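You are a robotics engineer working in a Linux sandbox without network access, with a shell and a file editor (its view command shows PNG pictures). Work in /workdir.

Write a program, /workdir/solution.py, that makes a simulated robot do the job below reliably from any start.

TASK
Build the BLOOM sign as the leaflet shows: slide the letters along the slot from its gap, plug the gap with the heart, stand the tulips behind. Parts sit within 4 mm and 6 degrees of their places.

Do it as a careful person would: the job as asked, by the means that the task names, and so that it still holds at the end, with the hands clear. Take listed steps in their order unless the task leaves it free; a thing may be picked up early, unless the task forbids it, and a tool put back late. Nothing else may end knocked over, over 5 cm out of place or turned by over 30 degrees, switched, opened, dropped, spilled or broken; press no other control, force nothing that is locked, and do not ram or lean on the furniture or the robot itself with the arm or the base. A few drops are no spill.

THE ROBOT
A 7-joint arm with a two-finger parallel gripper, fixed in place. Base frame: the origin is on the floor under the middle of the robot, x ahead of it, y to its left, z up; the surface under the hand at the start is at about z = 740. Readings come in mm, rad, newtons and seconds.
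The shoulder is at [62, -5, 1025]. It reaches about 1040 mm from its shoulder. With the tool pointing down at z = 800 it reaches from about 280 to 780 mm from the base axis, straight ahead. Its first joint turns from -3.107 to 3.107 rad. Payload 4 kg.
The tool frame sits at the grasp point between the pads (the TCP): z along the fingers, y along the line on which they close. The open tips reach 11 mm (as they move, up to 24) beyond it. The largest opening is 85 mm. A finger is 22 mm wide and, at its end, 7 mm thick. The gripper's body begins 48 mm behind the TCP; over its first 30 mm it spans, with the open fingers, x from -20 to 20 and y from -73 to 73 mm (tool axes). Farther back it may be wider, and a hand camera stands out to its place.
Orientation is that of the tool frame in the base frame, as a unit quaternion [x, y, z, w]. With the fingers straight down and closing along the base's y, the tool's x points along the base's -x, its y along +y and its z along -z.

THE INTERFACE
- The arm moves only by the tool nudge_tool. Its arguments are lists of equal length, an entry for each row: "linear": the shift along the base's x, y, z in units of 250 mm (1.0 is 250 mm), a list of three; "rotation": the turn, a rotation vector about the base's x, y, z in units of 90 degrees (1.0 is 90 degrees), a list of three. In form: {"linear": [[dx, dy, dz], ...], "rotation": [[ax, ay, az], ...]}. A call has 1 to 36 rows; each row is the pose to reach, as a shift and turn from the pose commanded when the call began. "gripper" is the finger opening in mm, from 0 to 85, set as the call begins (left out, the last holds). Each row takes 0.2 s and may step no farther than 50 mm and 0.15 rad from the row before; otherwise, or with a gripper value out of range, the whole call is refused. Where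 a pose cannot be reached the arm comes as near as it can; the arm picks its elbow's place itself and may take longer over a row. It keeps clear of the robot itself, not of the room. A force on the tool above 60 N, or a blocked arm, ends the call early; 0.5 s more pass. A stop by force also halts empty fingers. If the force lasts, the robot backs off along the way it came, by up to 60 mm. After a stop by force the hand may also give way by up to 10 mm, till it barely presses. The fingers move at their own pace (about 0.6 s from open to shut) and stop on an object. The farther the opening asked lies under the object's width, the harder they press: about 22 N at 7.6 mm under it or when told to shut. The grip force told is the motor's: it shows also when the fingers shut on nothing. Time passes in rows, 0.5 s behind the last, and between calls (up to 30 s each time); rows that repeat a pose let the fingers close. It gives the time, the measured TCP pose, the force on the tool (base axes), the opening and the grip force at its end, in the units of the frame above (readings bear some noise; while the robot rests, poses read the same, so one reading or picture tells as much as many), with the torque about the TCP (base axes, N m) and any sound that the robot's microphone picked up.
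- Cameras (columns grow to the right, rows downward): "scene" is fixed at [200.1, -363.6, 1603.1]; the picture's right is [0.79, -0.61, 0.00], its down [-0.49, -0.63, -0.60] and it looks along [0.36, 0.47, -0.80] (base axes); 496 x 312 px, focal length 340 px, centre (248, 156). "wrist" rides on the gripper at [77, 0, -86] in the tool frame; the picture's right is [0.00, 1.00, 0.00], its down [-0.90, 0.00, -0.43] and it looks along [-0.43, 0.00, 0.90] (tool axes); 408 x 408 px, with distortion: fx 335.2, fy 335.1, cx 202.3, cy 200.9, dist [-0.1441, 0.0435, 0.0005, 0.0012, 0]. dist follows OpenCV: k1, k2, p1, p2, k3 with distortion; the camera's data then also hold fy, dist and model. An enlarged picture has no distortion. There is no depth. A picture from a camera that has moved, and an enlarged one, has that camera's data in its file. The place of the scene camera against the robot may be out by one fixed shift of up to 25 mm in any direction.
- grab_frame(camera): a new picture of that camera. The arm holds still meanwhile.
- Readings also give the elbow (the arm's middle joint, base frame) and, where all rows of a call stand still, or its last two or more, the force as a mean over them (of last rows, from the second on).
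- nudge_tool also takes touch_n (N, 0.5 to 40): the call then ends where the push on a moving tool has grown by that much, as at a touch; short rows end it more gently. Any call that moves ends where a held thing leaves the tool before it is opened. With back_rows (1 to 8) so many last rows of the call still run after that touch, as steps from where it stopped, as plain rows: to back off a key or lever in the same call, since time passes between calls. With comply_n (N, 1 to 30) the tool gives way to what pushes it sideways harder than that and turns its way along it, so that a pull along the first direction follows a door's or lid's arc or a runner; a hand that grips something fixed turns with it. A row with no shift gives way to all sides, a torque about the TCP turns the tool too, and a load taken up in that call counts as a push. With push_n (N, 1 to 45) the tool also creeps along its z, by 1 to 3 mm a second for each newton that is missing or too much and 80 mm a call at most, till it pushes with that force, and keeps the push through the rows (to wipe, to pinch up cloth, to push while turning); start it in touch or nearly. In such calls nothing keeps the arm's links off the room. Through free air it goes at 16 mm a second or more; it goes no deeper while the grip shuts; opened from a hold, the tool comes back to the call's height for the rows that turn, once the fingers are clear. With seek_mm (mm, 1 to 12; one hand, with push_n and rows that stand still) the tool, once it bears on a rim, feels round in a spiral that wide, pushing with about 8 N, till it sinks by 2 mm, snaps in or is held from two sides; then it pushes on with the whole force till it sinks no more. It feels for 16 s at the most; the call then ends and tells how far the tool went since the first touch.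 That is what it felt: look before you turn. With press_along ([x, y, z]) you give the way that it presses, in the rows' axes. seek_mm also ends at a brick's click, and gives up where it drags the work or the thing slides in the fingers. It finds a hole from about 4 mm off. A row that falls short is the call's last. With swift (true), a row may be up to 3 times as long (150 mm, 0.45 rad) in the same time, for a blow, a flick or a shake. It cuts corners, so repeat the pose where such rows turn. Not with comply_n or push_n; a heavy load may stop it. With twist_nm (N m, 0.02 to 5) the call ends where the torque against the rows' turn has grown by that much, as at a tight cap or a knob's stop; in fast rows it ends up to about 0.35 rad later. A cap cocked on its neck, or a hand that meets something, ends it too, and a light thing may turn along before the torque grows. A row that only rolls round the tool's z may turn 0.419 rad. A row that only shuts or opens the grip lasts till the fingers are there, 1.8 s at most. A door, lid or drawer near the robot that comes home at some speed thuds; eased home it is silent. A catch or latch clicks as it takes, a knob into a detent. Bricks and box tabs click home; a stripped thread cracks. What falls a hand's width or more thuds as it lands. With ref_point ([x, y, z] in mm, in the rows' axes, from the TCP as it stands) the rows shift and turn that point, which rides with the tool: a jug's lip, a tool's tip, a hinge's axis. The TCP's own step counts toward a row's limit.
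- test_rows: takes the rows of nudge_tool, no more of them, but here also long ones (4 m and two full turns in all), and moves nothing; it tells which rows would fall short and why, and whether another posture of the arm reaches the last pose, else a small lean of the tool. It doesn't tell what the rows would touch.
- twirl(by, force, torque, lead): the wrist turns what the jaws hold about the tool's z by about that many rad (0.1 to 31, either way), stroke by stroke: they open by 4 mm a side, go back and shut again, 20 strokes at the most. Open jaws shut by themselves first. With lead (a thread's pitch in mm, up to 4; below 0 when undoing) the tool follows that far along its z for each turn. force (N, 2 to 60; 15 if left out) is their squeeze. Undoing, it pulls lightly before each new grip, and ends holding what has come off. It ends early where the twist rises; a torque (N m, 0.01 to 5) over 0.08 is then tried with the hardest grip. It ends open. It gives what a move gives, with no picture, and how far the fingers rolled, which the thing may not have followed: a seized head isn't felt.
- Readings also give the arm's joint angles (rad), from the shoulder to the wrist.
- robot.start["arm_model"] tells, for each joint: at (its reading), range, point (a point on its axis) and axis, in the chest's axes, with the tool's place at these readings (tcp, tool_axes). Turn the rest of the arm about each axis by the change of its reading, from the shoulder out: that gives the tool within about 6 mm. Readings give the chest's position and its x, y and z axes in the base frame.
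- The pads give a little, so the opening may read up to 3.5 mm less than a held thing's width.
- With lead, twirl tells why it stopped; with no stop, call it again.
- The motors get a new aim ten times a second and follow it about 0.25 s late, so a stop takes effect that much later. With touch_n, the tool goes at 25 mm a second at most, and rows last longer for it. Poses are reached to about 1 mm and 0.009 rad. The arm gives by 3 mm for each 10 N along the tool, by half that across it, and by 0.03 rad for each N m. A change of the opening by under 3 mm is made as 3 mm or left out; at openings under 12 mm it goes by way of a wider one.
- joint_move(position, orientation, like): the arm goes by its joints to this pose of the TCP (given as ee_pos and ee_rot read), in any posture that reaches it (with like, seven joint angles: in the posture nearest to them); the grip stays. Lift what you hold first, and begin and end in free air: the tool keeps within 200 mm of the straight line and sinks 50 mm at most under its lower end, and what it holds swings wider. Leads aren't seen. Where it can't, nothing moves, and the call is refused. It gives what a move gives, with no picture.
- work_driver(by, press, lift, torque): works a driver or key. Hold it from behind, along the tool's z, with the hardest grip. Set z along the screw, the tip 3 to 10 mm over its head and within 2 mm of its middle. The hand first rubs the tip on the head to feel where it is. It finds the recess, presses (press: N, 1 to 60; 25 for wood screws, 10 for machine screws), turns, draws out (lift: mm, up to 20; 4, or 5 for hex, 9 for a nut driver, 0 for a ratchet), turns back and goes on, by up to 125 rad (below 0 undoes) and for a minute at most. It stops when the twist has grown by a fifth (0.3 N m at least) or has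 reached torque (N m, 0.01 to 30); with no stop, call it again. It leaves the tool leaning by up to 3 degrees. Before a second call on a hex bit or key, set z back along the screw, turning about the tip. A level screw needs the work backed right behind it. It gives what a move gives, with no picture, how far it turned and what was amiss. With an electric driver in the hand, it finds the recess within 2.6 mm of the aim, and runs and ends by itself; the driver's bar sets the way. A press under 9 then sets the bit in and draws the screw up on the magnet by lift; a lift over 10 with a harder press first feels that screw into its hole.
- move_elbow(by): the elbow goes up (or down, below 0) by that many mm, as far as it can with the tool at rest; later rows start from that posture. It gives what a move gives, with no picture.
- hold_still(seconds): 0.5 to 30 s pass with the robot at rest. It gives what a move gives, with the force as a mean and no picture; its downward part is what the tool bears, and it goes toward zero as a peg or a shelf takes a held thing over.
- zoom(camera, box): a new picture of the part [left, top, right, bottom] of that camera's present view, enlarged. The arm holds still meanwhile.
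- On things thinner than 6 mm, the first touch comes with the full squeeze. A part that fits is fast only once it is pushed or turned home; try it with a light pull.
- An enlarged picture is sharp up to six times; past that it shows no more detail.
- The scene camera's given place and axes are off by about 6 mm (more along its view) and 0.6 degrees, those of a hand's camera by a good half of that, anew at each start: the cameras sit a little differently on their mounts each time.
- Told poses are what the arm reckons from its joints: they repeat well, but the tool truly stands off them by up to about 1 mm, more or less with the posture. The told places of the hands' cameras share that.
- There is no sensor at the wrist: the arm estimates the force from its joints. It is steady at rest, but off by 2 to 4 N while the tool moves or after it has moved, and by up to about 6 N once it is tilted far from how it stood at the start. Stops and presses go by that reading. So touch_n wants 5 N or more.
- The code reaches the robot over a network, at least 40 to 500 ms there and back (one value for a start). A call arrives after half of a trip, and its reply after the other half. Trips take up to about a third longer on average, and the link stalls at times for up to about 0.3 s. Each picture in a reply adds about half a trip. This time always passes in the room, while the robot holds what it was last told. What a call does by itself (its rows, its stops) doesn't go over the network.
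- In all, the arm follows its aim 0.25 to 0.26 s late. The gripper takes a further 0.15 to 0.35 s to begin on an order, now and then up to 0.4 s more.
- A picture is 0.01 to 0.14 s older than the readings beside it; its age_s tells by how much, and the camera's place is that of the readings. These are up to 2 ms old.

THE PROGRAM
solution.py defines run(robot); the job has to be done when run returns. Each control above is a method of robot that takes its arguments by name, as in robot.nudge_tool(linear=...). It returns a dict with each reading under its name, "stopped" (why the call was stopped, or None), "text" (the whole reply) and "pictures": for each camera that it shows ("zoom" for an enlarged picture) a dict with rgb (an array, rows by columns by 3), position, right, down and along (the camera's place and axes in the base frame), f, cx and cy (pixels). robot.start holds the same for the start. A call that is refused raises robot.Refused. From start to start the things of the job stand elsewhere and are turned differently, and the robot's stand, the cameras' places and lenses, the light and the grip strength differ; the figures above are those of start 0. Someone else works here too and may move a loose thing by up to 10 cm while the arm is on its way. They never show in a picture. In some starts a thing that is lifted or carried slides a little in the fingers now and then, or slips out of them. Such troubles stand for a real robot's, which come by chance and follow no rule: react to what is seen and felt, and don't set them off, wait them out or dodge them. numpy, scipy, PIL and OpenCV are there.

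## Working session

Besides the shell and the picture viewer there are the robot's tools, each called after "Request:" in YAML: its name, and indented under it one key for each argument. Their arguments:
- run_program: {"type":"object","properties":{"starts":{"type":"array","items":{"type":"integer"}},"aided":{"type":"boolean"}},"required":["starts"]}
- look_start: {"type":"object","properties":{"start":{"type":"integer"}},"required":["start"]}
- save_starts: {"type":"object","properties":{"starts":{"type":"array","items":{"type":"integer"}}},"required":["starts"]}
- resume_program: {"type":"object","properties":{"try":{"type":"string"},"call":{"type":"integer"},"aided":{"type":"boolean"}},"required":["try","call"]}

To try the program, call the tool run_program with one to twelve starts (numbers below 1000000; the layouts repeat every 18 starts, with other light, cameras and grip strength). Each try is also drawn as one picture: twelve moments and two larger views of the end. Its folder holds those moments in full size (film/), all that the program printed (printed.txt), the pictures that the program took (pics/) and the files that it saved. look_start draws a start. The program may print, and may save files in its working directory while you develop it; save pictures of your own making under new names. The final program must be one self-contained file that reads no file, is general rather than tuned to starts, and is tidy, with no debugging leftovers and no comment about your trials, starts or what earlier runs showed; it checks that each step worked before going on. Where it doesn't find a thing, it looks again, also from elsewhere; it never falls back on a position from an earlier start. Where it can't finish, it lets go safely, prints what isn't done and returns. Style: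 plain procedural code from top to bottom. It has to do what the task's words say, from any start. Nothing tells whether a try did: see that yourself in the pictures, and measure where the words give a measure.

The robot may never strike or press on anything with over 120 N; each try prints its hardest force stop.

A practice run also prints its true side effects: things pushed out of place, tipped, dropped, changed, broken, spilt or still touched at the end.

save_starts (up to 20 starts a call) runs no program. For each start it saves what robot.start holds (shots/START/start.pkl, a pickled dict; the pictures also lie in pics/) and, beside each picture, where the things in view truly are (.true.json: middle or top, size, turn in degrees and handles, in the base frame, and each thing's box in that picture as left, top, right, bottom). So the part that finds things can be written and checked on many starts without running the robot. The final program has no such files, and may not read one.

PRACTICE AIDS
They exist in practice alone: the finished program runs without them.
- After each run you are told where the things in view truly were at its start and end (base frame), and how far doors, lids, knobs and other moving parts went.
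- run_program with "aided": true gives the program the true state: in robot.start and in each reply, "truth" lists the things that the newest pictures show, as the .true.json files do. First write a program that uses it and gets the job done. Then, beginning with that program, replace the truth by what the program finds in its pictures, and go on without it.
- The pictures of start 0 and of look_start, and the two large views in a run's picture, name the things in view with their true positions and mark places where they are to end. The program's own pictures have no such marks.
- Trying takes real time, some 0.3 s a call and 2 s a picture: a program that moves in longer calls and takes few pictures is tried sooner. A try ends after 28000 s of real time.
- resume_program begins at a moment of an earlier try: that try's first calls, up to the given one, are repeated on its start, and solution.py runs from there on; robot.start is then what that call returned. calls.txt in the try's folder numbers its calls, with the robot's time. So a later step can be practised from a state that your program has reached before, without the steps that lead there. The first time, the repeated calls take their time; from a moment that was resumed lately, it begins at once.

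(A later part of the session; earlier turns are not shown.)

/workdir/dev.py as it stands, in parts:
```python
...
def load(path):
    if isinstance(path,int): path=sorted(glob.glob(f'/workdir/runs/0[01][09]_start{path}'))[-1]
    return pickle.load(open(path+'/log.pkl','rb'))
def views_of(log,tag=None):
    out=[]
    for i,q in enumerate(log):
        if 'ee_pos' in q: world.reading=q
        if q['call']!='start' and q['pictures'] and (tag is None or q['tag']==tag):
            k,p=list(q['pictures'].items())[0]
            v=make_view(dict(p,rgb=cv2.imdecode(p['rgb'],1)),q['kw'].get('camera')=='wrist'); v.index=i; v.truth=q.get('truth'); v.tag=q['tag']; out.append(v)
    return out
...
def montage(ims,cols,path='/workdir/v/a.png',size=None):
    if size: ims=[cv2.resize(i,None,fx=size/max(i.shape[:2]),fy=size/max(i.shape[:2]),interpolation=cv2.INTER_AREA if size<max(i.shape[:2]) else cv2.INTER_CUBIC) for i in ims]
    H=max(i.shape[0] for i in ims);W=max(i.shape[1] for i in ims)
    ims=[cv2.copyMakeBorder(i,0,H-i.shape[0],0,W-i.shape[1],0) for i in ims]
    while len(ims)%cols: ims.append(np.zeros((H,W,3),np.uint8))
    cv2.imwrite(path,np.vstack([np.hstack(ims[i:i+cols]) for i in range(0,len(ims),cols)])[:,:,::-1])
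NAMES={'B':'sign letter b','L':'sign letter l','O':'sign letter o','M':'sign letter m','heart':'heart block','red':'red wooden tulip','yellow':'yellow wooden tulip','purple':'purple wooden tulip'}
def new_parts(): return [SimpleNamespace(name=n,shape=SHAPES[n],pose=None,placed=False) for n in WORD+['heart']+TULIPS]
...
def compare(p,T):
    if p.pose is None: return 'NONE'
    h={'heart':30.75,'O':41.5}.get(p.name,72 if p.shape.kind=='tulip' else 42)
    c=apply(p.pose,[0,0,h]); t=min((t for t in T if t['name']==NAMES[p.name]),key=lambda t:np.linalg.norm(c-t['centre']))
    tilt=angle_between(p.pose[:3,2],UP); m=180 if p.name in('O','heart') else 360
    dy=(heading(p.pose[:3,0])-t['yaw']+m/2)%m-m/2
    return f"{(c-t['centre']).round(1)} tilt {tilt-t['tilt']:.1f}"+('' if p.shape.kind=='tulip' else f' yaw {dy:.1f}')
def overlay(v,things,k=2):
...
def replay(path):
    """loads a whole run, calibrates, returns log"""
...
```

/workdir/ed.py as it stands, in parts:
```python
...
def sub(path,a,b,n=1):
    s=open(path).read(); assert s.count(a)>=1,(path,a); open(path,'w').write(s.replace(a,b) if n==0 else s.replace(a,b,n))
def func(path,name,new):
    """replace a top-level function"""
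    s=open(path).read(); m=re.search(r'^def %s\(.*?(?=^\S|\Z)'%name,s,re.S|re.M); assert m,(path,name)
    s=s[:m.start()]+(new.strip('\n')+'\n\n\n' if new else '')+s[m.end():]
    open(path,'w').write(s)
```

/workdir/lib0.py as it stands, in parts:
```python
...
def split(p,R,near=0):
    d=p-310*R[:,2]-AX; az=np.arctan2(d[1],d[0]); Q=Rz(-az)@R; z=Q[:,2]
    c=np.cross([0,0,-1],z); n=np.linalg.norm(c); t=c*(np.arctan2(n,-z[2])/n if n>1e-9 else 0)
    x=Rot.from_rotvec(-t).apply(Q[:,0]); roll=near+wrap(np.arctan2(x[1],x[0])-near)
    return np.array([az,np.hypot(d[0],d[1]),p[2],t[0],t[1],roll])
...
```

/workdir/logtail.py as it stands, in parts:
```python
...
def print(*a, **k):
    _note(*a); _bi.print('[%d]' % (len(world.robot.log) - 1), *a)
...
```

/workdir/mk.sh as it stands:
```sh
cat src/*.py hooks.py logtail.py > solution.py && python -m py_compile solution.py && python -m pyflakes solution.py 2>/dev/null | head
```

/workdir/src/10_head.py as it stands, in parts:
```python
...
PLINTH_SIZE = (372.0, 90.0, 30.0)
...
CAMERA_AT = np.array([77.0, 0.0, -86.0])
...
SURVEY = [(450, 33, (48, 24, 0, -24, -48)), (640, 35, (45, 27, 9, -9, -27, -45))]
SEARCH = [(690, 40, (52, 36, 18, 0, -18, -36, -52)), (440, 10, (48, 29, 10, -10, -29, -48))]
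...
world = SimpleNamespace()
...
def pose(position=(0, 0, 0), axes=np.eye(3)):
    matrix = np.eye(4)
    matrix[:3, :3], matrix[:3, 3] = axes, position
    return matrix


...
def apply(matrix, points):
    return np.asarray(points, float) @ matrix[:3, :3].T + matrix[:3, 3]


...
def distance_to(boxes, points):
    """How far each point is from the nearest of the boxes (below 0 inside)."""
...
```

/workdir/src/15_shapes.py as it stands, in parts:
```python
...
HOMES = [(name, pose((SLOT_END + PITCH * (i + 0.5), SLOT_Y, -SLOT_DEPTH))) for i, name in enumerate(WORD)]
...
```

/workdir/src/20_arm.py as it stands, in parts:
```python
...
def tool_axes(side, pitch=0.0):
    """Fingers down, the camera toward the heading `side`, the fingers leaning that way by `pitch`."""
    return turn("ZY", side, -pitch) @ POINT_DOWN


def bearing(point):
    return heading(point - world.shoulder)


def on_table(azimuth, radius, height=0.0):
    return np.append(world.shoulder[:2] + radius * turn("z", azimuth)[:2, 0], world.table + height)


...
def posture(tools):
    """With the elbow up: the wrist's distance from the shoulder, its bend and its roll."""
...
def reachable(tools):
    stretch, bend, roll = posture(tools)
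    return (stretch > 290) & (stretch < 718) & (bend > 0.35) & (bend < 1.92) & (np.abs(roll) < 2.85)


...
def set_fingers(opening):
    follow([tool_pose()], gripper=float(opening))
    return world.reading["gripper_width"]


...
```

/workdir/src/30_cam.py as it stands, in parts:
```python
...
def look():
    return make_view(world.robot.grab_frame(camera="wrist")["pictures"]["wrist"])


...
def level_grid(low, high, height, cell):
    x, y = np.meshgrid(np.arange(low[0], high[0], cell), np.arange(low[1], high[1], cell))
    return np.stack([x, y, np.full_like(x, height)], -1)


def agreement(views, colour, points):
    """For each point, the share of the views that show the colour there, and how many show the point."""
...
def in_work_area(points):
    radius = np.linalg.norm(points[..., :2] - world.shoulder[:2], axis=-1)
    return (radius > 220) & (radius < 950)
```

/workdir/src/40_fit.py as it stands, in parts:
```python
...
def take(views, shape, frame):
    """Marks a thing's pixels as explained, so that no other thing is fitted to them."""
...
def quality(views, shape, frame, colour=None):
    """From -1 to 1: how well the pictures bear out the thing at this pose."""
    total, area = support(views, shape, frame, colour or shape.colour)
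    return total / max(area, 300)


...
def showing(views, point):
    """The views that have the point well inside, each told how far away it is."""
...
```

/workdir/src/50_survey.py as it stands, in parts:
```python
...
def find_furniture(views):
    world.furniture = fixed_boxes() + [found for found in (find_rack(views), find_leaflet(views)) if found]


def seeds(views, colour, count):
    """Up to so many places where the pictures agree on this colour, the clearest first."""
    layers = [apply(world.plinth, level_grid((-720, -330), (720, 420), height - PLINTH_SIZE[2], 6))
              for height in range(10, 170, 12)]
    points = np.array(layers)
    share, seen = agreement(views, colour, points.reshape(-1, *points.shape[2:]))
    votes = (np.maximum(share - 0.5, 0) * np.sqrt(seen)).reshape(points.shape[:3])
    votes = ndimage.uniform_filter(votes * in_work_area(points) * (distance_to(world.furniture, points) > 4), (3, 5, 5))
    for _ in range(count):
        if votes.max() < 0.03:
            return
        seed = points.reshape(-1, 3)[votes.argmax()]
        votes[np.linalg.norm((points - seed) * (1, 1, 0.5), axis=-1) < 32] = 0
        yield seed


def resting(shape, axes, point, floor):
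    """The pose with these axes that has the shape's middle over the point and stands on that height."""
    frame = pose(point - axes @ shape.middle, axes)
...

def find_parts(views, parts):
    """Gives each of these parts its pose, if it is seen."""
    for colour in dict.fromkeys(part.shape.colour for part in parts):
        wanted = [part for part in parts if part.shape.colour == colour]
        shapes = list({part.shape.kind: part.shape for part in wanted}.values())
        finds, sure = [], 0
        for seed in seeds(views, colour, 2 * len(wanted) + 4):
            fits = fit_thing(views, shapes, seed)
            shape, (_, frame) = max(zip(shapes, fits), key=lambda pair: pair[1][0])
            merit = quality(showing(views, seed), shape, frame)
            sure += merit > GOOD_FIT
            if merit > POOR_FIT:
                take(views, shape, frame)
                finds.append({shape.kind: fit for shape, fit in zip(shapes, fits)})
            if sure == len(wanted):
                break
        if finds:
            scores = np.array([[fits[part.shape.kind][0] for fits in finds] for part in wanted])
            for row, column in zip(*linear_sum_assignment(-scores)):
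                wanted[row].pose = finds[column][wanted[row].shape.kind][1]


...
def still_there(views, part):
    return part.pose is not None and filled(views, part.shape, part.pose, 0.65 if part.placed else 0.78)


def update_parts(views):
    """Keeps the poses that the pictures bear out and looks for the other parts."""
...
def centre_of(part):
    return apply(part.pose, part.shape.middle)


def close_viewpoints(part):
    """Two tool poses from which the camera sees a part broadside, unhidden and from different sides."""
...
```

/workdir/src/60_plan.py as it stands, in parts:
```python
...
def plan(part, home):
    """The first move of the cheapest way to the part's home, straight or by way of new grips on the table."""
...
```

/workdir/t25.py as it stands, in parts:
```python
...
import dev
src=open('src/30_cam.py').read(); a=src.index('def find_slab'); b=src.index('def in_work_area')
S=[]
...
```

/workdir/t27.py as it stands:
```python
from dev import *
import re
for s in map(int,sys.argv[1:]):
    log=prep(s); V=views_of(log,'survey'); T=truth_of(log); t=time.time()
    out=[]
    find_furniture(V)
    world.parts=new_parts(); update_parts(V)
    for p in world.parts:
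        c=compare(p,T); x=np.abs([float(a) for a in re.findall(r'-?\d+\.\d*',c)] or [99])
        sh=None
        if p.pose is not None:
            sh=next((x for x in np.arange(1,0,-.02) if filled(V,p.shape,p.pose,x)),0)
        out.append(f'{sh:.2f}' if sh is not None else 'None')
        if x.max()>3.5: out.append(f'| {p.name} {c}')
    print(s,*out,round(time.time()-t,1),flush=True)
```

View /workdir/v/a.png

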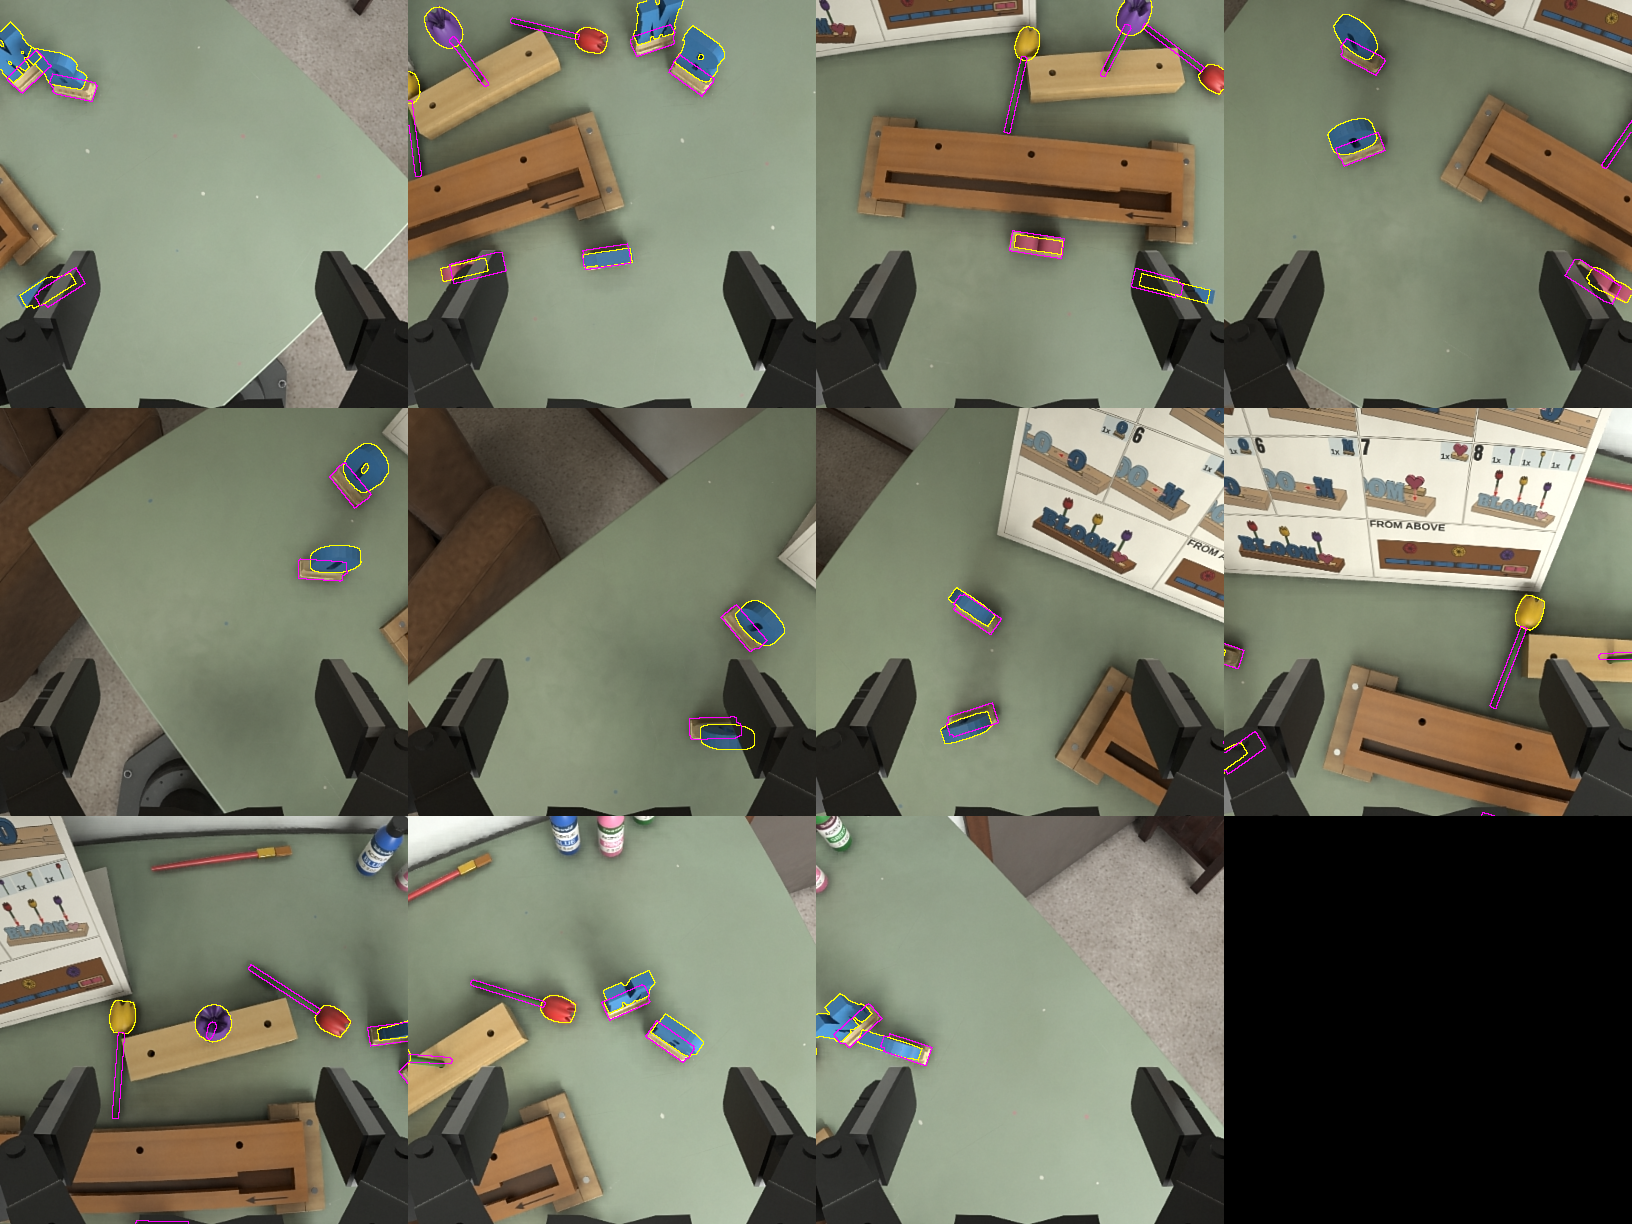

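```bash
cd /workdir; cat ed.py; cat > /tmp/e.py <<'EOF'
import sys; sys.path.insert(0,'/workdir')
from ed import *
func('src/50_survey.py','seeds','''def seeds(views, colour, count):
    """Up to so many places where the pictures agree on this colour and nothing explains it, the clearest first."""
    def votes_for(block):
        share, seen = agreement(views, colour, block.reshape(-1, *block.shape[2:]))
        return (np.maximum(share - 0.5, 0) * np.sqrt(seen)).reshape(block.shape[:3])

    points = np.array([apply(world.plinth, level_grid((-720, -330), (720, 420), height - PLINTH_SIZE[2], 6))
                       for height in range(10, 170, 12)])
    allowed = in_work_area(points) & (distance_to(world.furniture, points) > 4)
    votes = ndimage.uniform_filter(votes_for(points) * allowed, (3, 5, 5))
    while count and votes.max() > 0.03:
        index = np.unravel_index(votes.argmax(), votes.shape)
        around = tuple(slice(max(i - reach, 0), i + reach + 1) for i, reach in zip(index, (1, 2, 2)))
        if votes_for(points[around]).mean() > 0.025:
            count -= 1
            yield points[index]
        votes[np.linalg.norm((points - points[index]) * (1, 1, 0.5), axis=-1) < 32] = 0
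''')
sub('src/50_survey.py','''            merit = quality(showing(views, seed), shape, frame)
''','''            merit = quality(showing(views, seed), shape, frame) * supported(shape, frame)
''')
sub('src/50_survey.py','''def find_parts(views, parts):''','''def supported(shape, frame):
    points = apply(frame, shape.points)
    return min(points[:, 2].min() - world.table, distance_to(world.furniture, points).min()) < 9


def find_parts(views, parts):''')
sub('src/30_cam.py','radius < 950','radius < 915')
EOF
python /tmp/e.py; (python t27.py 0 1 2 3 4 5 6 7 8 > /tmp/a.txt &  python t27.py 9 10 11 12 13 14 15 16 17 > /tmp/b.txt; wait); cat /tmp/a.txt /tmp/b.txt
```

```text
import re
def sub(path,a,b,n=1):
    s=open(path).read(); assert s.count(a)>=1,(path,a); open(path,'w').write(s.replace(a,b) if n==0 else s.replace(a,b,n))
def func(path,name,new):
    """replace a top-level function"""
    s=open(path).read(); m=re.search(r'^def %s\(.*?(?=^\S|\Z)'%name,s,re.S|re.M); assert m,(path,name)
    s=s[:m.start()]+(new.strip('\n')+'\n\n\n' if new else '')+s[m.end():]
    open(path,'w').write(s)
0 0.92 0.90 0.88 0.92 0.90 0.86 0.82 0.82 0.88 15.7
1 0.96 0.94 0.92 0.92 0.92 0.86 0.86 0.80 0.80 20.7
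2 0.90 0.86 0.88 0.92 0.90 0.90 0.88 0.90 0.88 | purple [ 5.7  0.2 -1.7] tilt 4.2 18.9
3 0.96 0.90 0.90 0.86 0.88 0.86 0.90 0.90 0.88 20.0
4 0.90 0.88 0.92 0.90 0.90 0.88 0.88 0.94 0.84 18.3
5 0.90 0.86 0.86 0.92 0.90 0.92 0.92 0.92 0.88 15.5
6 0.90 0.90 0.90 0.88 0.90 0.90 0.86 0.94 0.84 16.0
7 0.94 0.70 | L [ 1.8  1.3 -8.6] tilt 0.1 yaw -0.7 0.94 0.90 0.92 0.78 0.84 0.88 0.88 23.8
8 0.92 0.88 0.90 0.92 0.92 0.90 0.84 | red [-1.8 -0.6  0.4] tilt 5.9 0.92 0.88 15.0
9 0.92 0.86 0.90 0.92 0.92 0.80 0.84 0.90 0.84 19.9
10 0.96 0.92 0.90 0.92 0.96 0.90 0.88 0.92 0.86 22.1
11 0.94 0.90 0.92 0.90 0.92 0.86 0.88 0.88 0.86 20.6
12 0.90 0.88 0.88 0.88 0.88 0.84 0.88 0.90 0.84 18.3
13 0.90 0.86 0.90 0.88 0.88 | M [-1.2  0.4 -0. ] tilt 0.0 yaw -180.0 0.88 0.86 0.90 0.82 | purple [ 5.4  1.5 -1.7] tilt 4.6 14.4
14 0.94 0.92 0.88 0.90 0.90 0.86 0.88 0.92 0.88 16.0
15 0.94 0.86 0.88 0.92 0.92 0.86 0.84 | red [ 1.9 -1.5  2.2] tilt 7.2 0.92 0.86 19.6
16 0.88 0.86 0.84 0.92 0.90 0.92 0.92 0.90 0.86 14.7
17 0.90 0.88 0.90 0.90 0.88 0.88 0.92 0.94 0.86 14.1
```

```bash
cd /workdir; cat > t29.py <<'EOF'
exec(open("dev.py").read())
run_,a,b=sys.argv[1].split(':'); a=int(a); b=int(b)
log=replay('runs/'+run_); A=views_of(log); V=[v for v in A if a<=v.index<=b and v.on_wrist][:11]; print([v.index for v in V])
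T=list({(t['name'],round(t['centre'][0]/8),round(t['centre'][1]/8)):t for q in log[a:b+1] for t in q.get('truth') or []}.values())
find_furniture(V); world.overview=V
world.parts=new_parts(); t=time.time(); update_parts(V)
for p in world.parts: print(p.name,compare(p,T) if any(x['name']==NAMES[p.name] for x in T) else p.pose, still_there(V,p))
print(time.time()-t)
for p in world.parts:
    if p.name=='M' and p.pose is not None:
        print(centre_of(p)); t=time.time(); s=plan(p,HOMES[4][1]); print(s.cost,s.parks,s.take[:3,2],s.grip.width,time.time()-t)
        try: print([x[:3,3] for x in close_viewpoints(p)])
        except Setback as e: print(e)
az=bearing(world.plinth[:3,3])
for r,p,offs in SURVEY+SEARCH:
    ax=tool_axes(az,p); tool=pose(on_table(az,r,410)-ax@CAMERA_AT,ax); print(r,p,reachable(tool),posture(tool))
montage([overlay(v,[(p.shape,p.pose) for p in world.parts],1) for v in V],4,path='v/a%s.png'%run_[-1])
EOF
python t29.py 014_start1:156:177 > /tmp/a.txt 2>&1 & python t29.py 014_start3:150:171 > /tmp/b.txt 2>&1; wait; cat /tmp/a.txt /tmp/b.txt
```

```text
[157, 159, 161, 163, 165, 167, 169, 171, 173, 175, 177]
B [-0.3 -1.1  0.2] tilt 0.0 yaw -1.0 True
L [0.9 0.5 0.2] tilt 0.0 yaw 1.9 True
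O [1.3 1.1 0.7] tilt 0.0 yaw -1.7 True
O [1.3 0.4 0.7] tilt 0.0 yaw 0.5 True
M [1.3 0.  0.2] tilt 0.0 yaw 0.1 True
heart [ 1.3  0.1 -0. ] tilt 0.0 yaw 1.6 True
red [ 0.6 -1.2 -1.6] tilt -0.9 True
yellow [ 2.3 -0.8 -0. ] tilt 1.8 True
purple [-0.   0.1  0.8] tilt -0.3 True
12.330795526504517
[ 225.3  -376.99  792.2 ]
0.0 False [ 0.  0. -1.] 14.0 0.5277976989746094
[array([ 263.53, -443.21,  904.09]), array([ 171.24, -322.93,  904.09])]
450 33 True (np.float64(378.02364911227824), np.float64(0.49886651221759354), np.float64(-2.3205523490358526e-16))
640 35 True (np.float64(520.6503272396678), np.float64(0.5513508959880065), np.float64(1.4807258333263118e-16))
690 40 True (np.float64(546.2202133378813), np.float64(0.4667428374770972), np.float64(0.0))
440 10 True (np.float64(465.09241223488243), np.float64(1.1129146142502941), np.float64(-1.899833116959987e-16))
[151, 153, 155, 157, 159, 161, 163, 165, 167, 169, 171]
B [-1.  -1.6 -0.4] tilt 0.0 yaw -0.3 True
L [ 0.1 -0.4 -0.4] tilt 0.0 yaw 0.9 True
O [-0.4 -0.1  0.1] tilt 0.0 yaw -0.8 True
O [-0.7 -0.4  0.1] tilt 0.0 yaw 1.2 True
M [-6.  12.7 31.6] tilt -94.0 yaw 175.7 True
heart [-0.1 -0.2 -0.7] tilt 0.0 yaw -0.2 True
red [ 0.1 -0.8  2.1] tilt -1.0 True
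yellow [ 0.5 -0.2 -0.6] tilt -0.4 True
purple [-0.4 -0.3 -0.4] tilt -1.3 True
14.633261680603027
[ 511.01 -742.3   791.55]
17.90598171663747 True [ 0.45 -0.46 -0.77] 56 2.9813904762268066
[array([ 456.95, -688.24,  903.44]), array([ 491.22, -668.45,  903.44])]
450 33 True (np.float64(377.55610753488935), np.float64(0.4964666542325862), np.float64(3.2177077370285847e-16))
640 35 True (np.float64(520.3192371480096), np.float64(0.5494320830312602), np.float64(2.1260373148131535e-16))
690 40 True (np.float64(545.9252123983824), np.float64(0.4649067238395824), np.float64(2.4549548464151337e-17))
440 10 True (np.float64(464.6264292169124), np.float64(1.11078846647471), np.float64(-6.195102136198369e-17))
```

```bash
cd /workdir; sh mk.sh
```

```text
(no output)
```

Request:
run_program:
  starts: [0,1,3,5,9,16]
  aided: true

```text
start 0: the program ran to its end; ended at 763 s after 360 calls; force stops 0; side effects: none; picture: runs/015_start0/film.png
truly, at the start (base frame, mm): sign letter b middle [618.0, -272.0, 782.0], turned -118.0 degrees; sign letter l middle [533.0, -235.0, 782.0], turned 83.0 degrees; sign letter o middle [549.0, 403.0, 781.0], turned 142.0 degrees; sign letter o middle [436.0, 275.0, 781.0], turned -98.0 degrees; sign letter m middle [688.0, -226.0, 782.0], turned -96.0 degrees; heart block middle [795.0, 19.0, 771.0], turned 23.0 degrees; red wooden tulip middle [708.0, -82.0, 751.0], turned 91.0 degrees; yellow wooden tulip middle [720.0, 168.0, 751.0], turned -90.0 degrees; purple wooden tulip middle [711.0, 52.0, 818.0], turned -90.0 degrees; slotted sign plinth middle [590.0, 40.0, 755.0], turned -90.0 degrees
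truly, at the end (base frame, mm): sign letter b middle [571.0, 185.0, 794.0], turned -90.0 degrees; sign letter l middle [571.0, 129.0, 794.0], turned -90.0 degrees; sign letter o middle [571.0, 73.0, 793.0], turned 90.0 degrees; sign letter o middle [571.0, 18.0, 793.0], turned 90.0 degrees; sign letter m middle [572.0, -38.0, 794.0], turned -90.0 degrees; heart block middle [571.0, -99.0, 783.0], turned -90.0 degrees; red wooden tulip middle [614.0, 154.0, 820.0], turned -173.0 degrees; yellow wooden tulip middle [464.0, 65.0, 751.0], turned 0.0 degrees; purple wooden tulip middle [613.0, -68.0, 820.0], turned 51.0 degrees; slotted sign plinth middle [589.0, 41.0, 755.0], turned -90.0 degrees; drying block middle [709.0, 53.0, 755.0], turned -90.0 degrees
[258] Setback: the yellow is not where it was
[355] Setback: the yellow is not where it was
[355] Setback: 85.3 is not a number from 0 to 85
[355] Setback: 85.3 is not a number from 0 to 85
[355] Setback: 85.3 is not a number from 0 to 85
[355] Setback: 85.3 is not a number from 0 to 85
[355] Setback: 85.3 is not a number from 0 to 85
[355] Not done: yellow
[355] rims 1 parks 2 tilts [1, 85, 3] real 1344

start 1: the program ran to its end; ended at 758 s after 302 calls; force stops 0; side effects: none; picture: runs/015_start1/film.png
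truly, at the start (base frame, mm): sign letter b middle [90.0, -606.0, 782.0], turned -128.0 degrees; sign letter l middle [119.0, -667.0, 782.0], turned -161.0 degrees; sign letter o middle [623.0, -332.0, 781.0], turned -106.0 degrees; sign letter o middle [486.0, -301.0, 781.0], turned 34.0 degrees; sign letter m middle [190.0, -744.0, 782.0], turned -164.0 degrees; heart block middle [554.0, -177.0, 771.0], turned 90.0 degrees; red wooden tulip middle [375.0, -631.0, 818.0], turned -135.0 degrees; yellow wooden tulip middle [557.0, -454.0, 756.0], turned 48.0 degrees; purple wooden tulip middle [514.0, -487.0, 751.0], turned -105.0 degrees; slotted sign plinth middle [339.0, -495.0, 755.0], turned -135.0 degrees
truly, at the end (base frame, mm): sign letter b middle [429.0, -379.0, 794.0], turned -135.0 degrees; sign letter l middle [389.0, -419.0, 794.0], turned -135.0 degrees; sign letter o middle [311.0, -498.0, 793.0], turned 45.0 degrees; sign letter o middle [351.0, -459.0, 793.0], turned -135.0 degrees; sign letter m middle [271.0, -537.0, 794.0], turned -135.0 degrees; heart block middle [229.0, -580.0, 783.0], turned -135.0 degrees; red wooden tulip middle [437.0, -432.0, 820.0], turned 16.0 degrees; yellow wooden tulip middle [238.0, -444.0, 751.0], turned -64.0 degrees; purple wooden tulip middle [514.0, -487.0, 751.0], turned -105.0 degrees; slotted sign plinth middle [340.0, -494.0, 755.0], turned -135.0 degrees; drying block middle [424.0, -580.0, 755.0], turned -135.0 degrees
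[210]  stopped in row 12: the held thing left the tool; the commanded pose is [516.1, -298.8, 925.5]
[210]  thud
[210] Setback: the heart has left the fingers
[297] Setback: the yellow is not where it was
[297] Setback: 85.1 is not a number from 0 to 85
[297] Setback: 85.1 is not a number from 0 to 85
[297] Setback: 85.1 is not a number from 0 to 85
[297] Setback: 85.1 is not a number from 0 to 85
[297] Setback: 85.1 is not a number from 0 to 85
[297] Not done: yellow, purple
[297] rims 2 parks 1 tilts [0, 84, 84] real 1364

start 3: the program ran to its end; ended at 257 s after 108 calls; force stops 0; side effects: none; picture: runs/015_start3/film.png
truly, at the start (base frame, mm): sign letter b middle [267.0, -685.0, 782.0], turned 66.0 degrees; sign letter l middle [194.0, -479.0, 782.0], turned 41.0 degrees; sign letter o middle [676.0, -90.0, 781.0], turned -125.0 degrees; sign letter o middle [514.0, -191.0, 781.0], turned -52.0 degrees; sign letter m middle [428.0, -682.0, 782.0], turned -131.0 degrees; heart block middle [661.0, -251.0, 771.0], turned 119.0 degrees; red wooden tulip middle [417.0, -576.0, 818.0], turned -128.0 degrees; yellow wooden tulip middle [361.0, -249.0, 751.0], turned 73.0 degrees; purple wooden tulip middle [460.0, -521.0, 818.0], turned -128.0 degrees; slotted sign plinth middle [410.0, -424.0, 755.0], turned -135.0 degrees; drying block middle [459.0, -518.0, 755.0], turned -128.0 degrees
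truly, at the end (base frame, mm): sign letter b middle [500.0, -309.0, 794.0], turned -135.0 degrees; sign letter l middle [242.0, -508.0, 770.0], turned 39.0 degrees; sign letter o middle [676.0, -90.0, 781.0], turned -125.0 degrees; sign letter o middle [514.0, -191.0, 781.0], turned -52.0 degrees; sign letter m middle [428.0, -682.0, 782.0], turned -131.0 degrees; heart block middle [661.0, -251.0, 771.0], turned 119.0 degrees; red wooden tulip middle [417.0, -576.0, 818.0], turned -128.0 degrees; yellow wooden tulip middle [361.0, -249.0, 751.0], turned 73.0 degrees; purple wooden tulip middle [460.0, -521.0, 818.0], turned -128.0 degrees; slotted sign plinth middle [411.0, -424.0, 755.0], turned -135.0 degrees; drying block middle [459.0, -518.0, 755.0], turned -128.0 degrees
[74]  stopped in row 7: the held thing left the tool; the commanded pose is  [213.2, -486.6, 859.4]
[74] Setback: the L has left the fingers
[103] Setback: no room to grip the L
[103] Setback: 85.3 is not a number from 0 to 85
[103] Setback: 85.3 is not a number from 0 to 85
[103] Setback: 85.3 is not a number from 0 to 85
[103] Setback: 85.3 is not a number from 0 to 85
[103] Setback: 85.3 is not a number from 0 to 85
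[103] Not done: L, O, O, M, heart, red, yellow, purple
[103] rims 1 parks 0 tilts [2, 84, 2] real 462

start 5: the program ran to its end; ended at 913 s after 337 calls; force stops 0; side effects: none; picture: runs/015_start5/film.png
truly, at the start (base frame, mm): sign letter b middle [686.0, -264.0, 782.0], turned -159.0 degrees; sign letter l middle [457.0, -143.0, 782.0], turned -123.0 degrees; sign letter o middle [536.0, 515.0, 781.0], turned 78.0 degrees; sign letter o middle [531.0, 381.0, 781.0], turned -148.0 degrees; sign letter m middle [754.0, -52.0, 782.0], turned -125.0 degrees; heart block middle [708.0, 432.0, 771.0], turned -78.0 degrees; red wooden tulip middle [744.0, 33.0, 818.0], turned -87.0 degrees; yellow wooden tulip middle [731.0, 232.0, 751.0], turned 106.0 degrees; purple wooden tulip middle [741.0, 103.0, 818.0], turned -87.0 degrees
truly, at the end (base frame, mm): sign letter b middle [571.0, 285.0, 794.0], turned -90.0 degrees; sign letter l middle [572.0, 229.0, 794.0], turned -90.0 degrees; sign letter o middle [571.0, 118.0, 793.0], turned 90.0 degrees; sign letter o middle [571.0, 173.0, 793.0], turned 90.0 degrees; sign letter m middle [571.0, 62.0, 794.0], turned -90.0 degrees; heart block middle [571.0, 0.0, 783.0], turned 90.0 degrees; red wooden tulip middle [613.0, 253.0, 820.0], turned 63.0 degrees; yellow wooden tulip middle [613.0, 141.0, 820.0], turned 178.0 degrees; purple wooden tulip middle [613.0, 29.0, 820.0], turned 55.0 degrees; slotted sign plinth middle [589.0, 141.0, 755.0], turned -90.0 degrees; drying block middle [739.0, 104.0, 755.0], turned -87.0 degrees
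[46]  stopped in row 11: the held thing left the tool; the commanded pose is [556.3, -90.9, 855.9]
[46] Setback: the B has left the fingers
[337] The sign is built.
[337] rims 3 parks 1 tilts [0, 0, 0] real 1719

start 9: the program ran to its end; ended at 347 s after 155 calls; force stops 0; side effects: none; picture: runs/015_start9/film.png
truly, at the start (base frame, mm): sign letter b middle [490.0, -467.0, 782.0], turned 129.0 degrees; sign letter l middle [504.0, -300.0, 782.0], turned 155.0 degrees; sign letter o middle [483.0, 243.0, 781.0], turned -137.0 degrees; sign letter o middle [590.0, 268.0, 781.0], turned 127.0 degrees; sign letter m middle [726.0, -296.0, 782.0], turned -71.0 degrees; heart block middle [672.0, 221.0, 771.0], turned -153.0 degrees; red wooden tulip middle [710.0, -200.0, 756.0], turned 103.0 degrees; yellow wooden tulip middle [711.0, 64.0, 751.0], turned -69.0 degrees; purple wooden tulip middle [712.0, -61.0, 818.0], turned -90.0 degrees; slotted sign plinth middle [590.0, -60.0, 755.0], turned -90.0 degrees; drying block middle [710.0, -60.0, 755.0], turned -90.0 degrees
truly, at the end (base frame, mm): sign letter b middle [571.0, 85.0, 794.0], turned -90.0 degrees; sign letter l middle [572.0, 29.0, 794.0], turned -90.0 degrees; sign letter o middle [512.0, 14.0, 765.0], turned -93.0 degrees; sign letter o middle [590.0, 268.0, 781.0], turned 127.0 degrees; sign letter m middle [726.0, -296.0, 782.0], turned -71.0 degrees; heart block middle [672.0, 221.0, 771.0], turned -153.0 degrees; red wooden tulip middle [710.0, -200.0, 756.0], turned 103.0 degrees; yellow wooden tulip middle [711.0, 64.0, 751.0], turned -69.0 degrees; purple wooden tulip middle [712.0, -61.0, 818.0], turned -90.0 degrees; slotted sign plinth middle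 [590.0, -59.0, 755.0], turned -90.0 degrees; drying block middle [710.0, -60.0, 755.0], turned -90.0 degrees
[121]  stopped in row 12: the held thing left the tool; the commanded pose is [461.0, 23.6, 860.9]
[121] Setback: the O has left the fingers
[150] Setback: no room to grip the O
[150] Setback: 85.1 is not a number from 0 to 85
[150] Setback: 85.1 is not a number from 0 to 85
[150] Setback: 85.1 is not a number from 0 to 85
[150] Setback: 85.1 is not a number from 0 to 85
[150] Setback: 85.1 is not a number from 0 to 85
[150] Not done: O, O, M, heart, red, yellow, purple
[150] rims 0 parks 0 tilts [90, 84, 2] real 605

start 16: the program ran to its end; ended at 946 s after 392 calls; force stops 0; side effects: none; picture: runs/015_start16/film.png
truly, at the start (base frame, mm): sign letter b middle [466.0, -266.0, 782.0], turned -100.0 degrees; sign letter l middle [473.0, -65.0, 782.0], turned -120.0 degrees; sign letter o middle [495.0, 480.0, 781.0], turned 92.0 degrees; sign letter o middle [550.0, 377.0, 781.0], turned 29.0 degrees; sign letter m middle [782.0, -121.0, 782.0], turned -104.0 degrees; heart block middle [657.0, 415.0, 771.0], turned 75.0 degrees; red wooden tulip middle [703.0, 3.0, 751.0], turned -135.0 degrees; yellow wooden tulip middle [697.0, 258.0, 751.0], turned 124.0 degrees; purple wooden tulip middle [712.0, 139.0, 818.0], turned -90.0 degrees
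truly, at the end (base frame, mm): sign letter b middle [572.0, 285.0, 794.0], turned -90.0 degrees; sign letter l middle [571.0, 229.0, 794.0], turned -90.0 degrees; sign letter o middle [571.0, 173.0, 793.0], turned -90.0 degrees; sign letter o middle [572.0, 117.0, 793.0], turned -90.0 degrees; sign letter m middle [572.0, 62.0, 794.0], turned -90.0 degrees; heart block middle [572.0, 1.0, 783.0], turned 90.0 degrees; red wooden tulip middle [520.0, 75.0, 751.0], turned 169.0 degrees; yellow wooden tulip middle [613.0, 141.0, 820.0], turned -168.0 degrees; purple wooden tulip middle [614.0, 29.0, 820.0], turned -167.0 degrees; slotted sign plinth middle [590.0, 141.0, 755.0], turned -90.0 degrees; drying block middle [710.0, 140.0, 755.0], turned -90.0 degrees
[223] Setback: the purple tulip does not go into its hole
[225] set_down stopped in row 21: the held thing left the tool; the commanded pose is [447.4, 111.1, 990.5]
[225] set_down thud
[225] Setback: the purple has left the fingers
[322]  stopped in row 6: the held thing left the tool; the commanded pose is  [466.3, 184.4, 1025.6]
[322]  thud, thud
[322] Setback: the red has left the fingers
[389] Setback: no room to grip the red
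[389] Setback: 85.2 is not a number from 0 to 85
[389] Setback: 85.2 is not a number from 0 to 85
[389] Setback: 85.2 is not a number from 0 to 85
[389] Not done: red
[389] rims 1 parks 3 tilts [84, 0, 0] real 1652
```

```bash
cd /workdir; sed -i 's/follow(\[tool_pose()\], gripper=float(opening))/follow([tool_pose()], gripper=float(min(opening, 85)))/' src/20_arm.py; for s in 0 1 3 5 9 16; do echo == $s; cat runs/015_start$s/notes.txt | grep -v "not a number"; done; cat t15.py
```

```text
== 0
[60] survey_pictures search
[60] take_stock B L O O M heart red yellow purple
[70] take_hold yellow w 31.6 s 124 tilt 12
[73] sight_load yellow moved [-8.7, 1.1, 21.1] turned 10 err[0.6, -1.8, -9.4] tilt 74.5/84
[77] set_down ok
[87] take_hold B w 14.0 s 50 tilt 0
[114] take_hold L w 14.0 s 50 tilt 12
[144] take_hold O w 13.6 s 50 tilt 0
[152] lower_into short 16.7 F [1.4, -0.6, 0.5]
[153] feel_into short -0.6
[173] take_hold O w 13.6 s 50 tilt 0
[197] take_hold M w 13.6 s 50 tilt 0
[221] take_hold heart w 14.0 s 42 tilt 13
[241] take_hold purple w 31.2 s 124 tilt 22
[254] confirm purple err[0.9, -3.2, 0.2] tilt 0.0/3
Setback: the yellow is not where it was
[309] survey_pictures search
[309] take_stock B* L* O* O* M* heart* red yellow purple*
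[319] take_hold red w 8.0 s 82 tilt 0
[326] set_down ok
[336] take_hold red w 31.6 s 124 tilt 54
Setback: the yellow is not where it was
Not done: yellow
rims 1 parks 2 tilts [1, 85, 3] real 1344
== 1
[60] survey_pictures search
[60] take_stock B L O O M heart red yellow purple
[71] take_hold B w 13.6 s 50 tilt 0
[100] take_hold L w 13.6 s 50 tilt 12
[127] take_hold O w 13.6 s 50 tilt 0
[134] lower_into short 1.5 F [-1.9, 0.2, 1.8]
[138] slide_home end [1.2, 0.2, 2.0]
[151] take_hold O w 13.6 s 50 tilt 0
[165] lower_into short 2.3 F [0.3, 0.5, 1.0]
[169] slide_home end [1.9, 0.0, 2.7]
[183] take_hold M w 13.6 s 50 tilt 10
[208] take_hold heart w 14.0 s 42 tilt 0
 stopped in row 12: the held thing left the tool; the commanded pose is [516.1, -298.8, 925.5]
 thud
Setback: the heart has left the fingers
[233] take_stock B* L* O* O* M* heart red yellow purple
[243] take_hold heart w 14.0 s 42 tilt 0
[265] take_hold red w 30.8 s 124 tilt 22
[268] sight_load red moved [-4.9, -1.5, 1.2] turned 2 err[0.8, 1.0, 1.6] tilt 2.6/0
[287] take_hold yellow w 8.1 s 82 tilt 5
[290] sight_load yellow moved [27.9, 3.7, -51.2] turned 43 err[-2.8, -2.8, 5.3] tilt 126.8/84
[293] set_down ok
Setback: the yellow is not where it was
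Not done: yellow, purple
rims 2 parks 1 tilts [0, 84, 84] real 1364
== 3
[34] take_stock B L O O M heart red yellow purple
[45] take_hold B w 13.5 s 50 tilt 12
[48] sight_load B moved [-0.3, -0.6, 1.5] turned 0 err[-1.0, -0.9, -2.6] tilt 0.2/0 dyaw -0.4
[54] lower_into short -1.7 F [-0.4, 0.3, 0.4]
[72] take_hold L w 13.5 s 50 tilt 12
 stopped in row 7: the held thing left the tool; the commanded pose is  [213.2, -486.6, 859.4]
Setback: the L has left the fingers
[99] take_stock B* L O O M heart red yellow purple
[103] inspect L err[-1.0, -1.0, -2.5] tilt 90.0/61 dyaw -118.6
Setback: no room to grip the L
Not done: L, O, O, M, heart, red, yellow, purple
rims 1 parks 0 tilts [2, 84, 2] real 462
== 5
[34] take_stock B L O O M heart red yellow purple
[44] take_hold B w 14.0 s 50 tilt 0
 stopped in row 11: the held thing left the tool; the commanded pose is [556.3, -90.9, 855.9]
Setback: the B has left the fingers
[71] take_stock B L O O M heart red yellow purple
[81] take_hold B w 13.6 s 50 tilt 0
[108] take_hold L w 13.6 s 50 tilt 12
[120] slide_home end [-3.3, 0.6, 0.9]
[133] take_hold O w 13.6 s 50 tilt 0
[144] lower_into short 19.0 F [0.2, -0.8, 1.2]
[145] feel_into short 19.0
[148] sight_load O moved [0.1, 0.4, 19.4] turned 0 err[0.7, 0.3, -0.9] tilt 0.2/0 dyaw 0.1
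[170] take_hold O w 13.6 s 50 tilt 12
[180] lower_into short 17.1 F [-0.4, -1.4, -1.6]
[181] feel_into short 0.3
[198] take_hold M w 14.0 s 50 tilt 0
[224] take_hold heart w 14.0 s 42 tilt 15
[244] take_hold red w 30.8 s 124 tilt 22
[273] take_hold purple w 31.3 s 124 tilt 22
[284] lower_into short 20.1 F [-0.2, -1.1, 1.3]
[302] take_hold yellow w 31.5 s 124 tilt 12
[305] sight_load yellow moved [1.6, -1.2, 30.6] turned 16 err[-1.8, 2.9, -11.4] tilt 68.7/85
[309] set_down ok
[319] take_hold yellow w 31.5 s 124 tilt 53
The sign is built.
rims 3 parks 1 tilts [0, 0, 0] real 1719
== 9
[60] survey_pictures search
[60] take_stock B L O O M heart red yellow purple
[71] take_hold B w 13.6 s 50 tilt 0
[95] take_hold L w 14.1 s 50 tilt 12
[119] take_hold O w 13.6 s 50 tilt 0
 stopped in row 12: the held thing left the tool; the commanded pose is [461.0, 23.6, 860.9]
Setback: the O has left the fingers
[146] take_stock B* L* O O M heart red yellow purple
[150] inspect O err[0.7, 1.3, 2.1] tilt 90.0/69 dyaw 88.7
Setback: no room to grip the O
Not done: O, O, M, heart, red, yellow, purple
rims 0 parks 0 tilts [90, 84, 2] real 605
== 16
[34] take_stock B L O O M heart red yellow purple
[44] take_hold B w 13.6 s 50 tilt 0
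[74] take_hold L w 14.0 s 50 tilt 12
[81] lower_into short 16.8 F [0.7, 1.0, 0.9]
[82] feel_into short -0.0
[100] take_hold O w 14.0 s 50 tilt 0
[117] slide_home end [-2.1, -0.3, -1.1]
[130] take_hold O w 14.0 s 50 tilt 0
[148] slide_home end [-2.2, -0.4, 0.7]
[163] take_hold M w 14.0 s 50 tilt 5
[191] take_hold heart w 14.0 s 42 tilt 12
[194] sight_load heart moved [1.0, 0.5, 4.8] turned 0 err[-0.3, -0.8, -0.3] tilt 0.2/1 dyaw -0.0
[219] take_hold purple w 31.2 s 124 tilt 22
[223] sight_load purple moved [64.5, 0.5, -161.1] turned 89 err[8.1, -51.9, 51.0] tilt 88.9/6
Setback: the purple tulip does not go into its hole
set_down stopped in row 21: the held thing left the tool; the commanded pose is [447.4, 111.1, 990.5]
set_down thud
Setback: the purple has left the fingers
[248] take_stock B* L* O* O* M* heart* red yellow purple
[258] take_hold purple w 8.0 s 82 tilt 0
[265] set_down ok
[275] take_hold purple w 31.6 s 124 tilt 53
[282] sight_tip moved [5.1, 0.2, -3.0] err[-0.7, 0.1, 0.7] tilt 2.7/2
[304] take_hold red w 8.0 s 68 tilt 1
[307] sight_load red moved [-3.7, 0.4, 9.8] turned 14 err[-0.8, 0.2, 7.0] tilt 70.1/84
[310] set_down ok
[320] take_hold red w 31.6 s 124 tilt 53
 stopped in row 6: the held thing left the tool; the commanded pose is  [466.3, 184.4, 1025.6]
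 thud, thud
Setback: the red has left the fingers
[345] take_stock B* L* O* O* M* heart* red yellow purple*
[355] take_hold yellow w 31.6 s 124 tilt 12
[358] sight_load yellow moved [-0.1, -2.0, 23.0] turned 11 err[-1.1, 1.7, -9.1] tilt 73.3/84
[362] set_down ok
[372] take_hold yellow w 31.6 s 124 tilt 54
Setback: no room to grip the red
Not done: red
rims 1 parks 3 tilts [84, 0, 0] real 1652
from dev import *
log=replay(sys.argv[1]); a,b=int(sys.argv[2]),int(sys.argv[3])
V=[v for v in views_of(log) if a<=v.index<=b]
print([(v.index,v.tag) for v in V])
montage([v.rgb for v in V],4,size=408)
```

```bash
cd /workdir; cat > t30.py <<'EOF'
from dev import *
ims=[]
for a in sys.argv[1:]:
    r,*idx=a.split(':'); log=load('runs/'+r)
    for i in idx:
        lo,hi=(map(int,i.split('-')) if '-' in i else (int(i),int(i)))
        for j in range(lo,hi+1):
            q=log[j]
            if q['pictures'] and q['call'] in('grab_frame','zoom'):
                im=cv2.resize(cv2.imdecode(list(q['pictures'].values())[0]['rgb'],1),(408,408),interpolation=cv2.INTER_AREA); cv2.putText(im,f'{r[4:]} {j}',(5,15),0,.5,(255,255,255)); ims.append(im)
montage(ims,4)
EOF
python t30.py 015_start0:71-74:255-258 015_start1:288-297 015_start5:303-305 015_start16:220-223:305-307:356-358:386-389
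```

```text
(no output)
```

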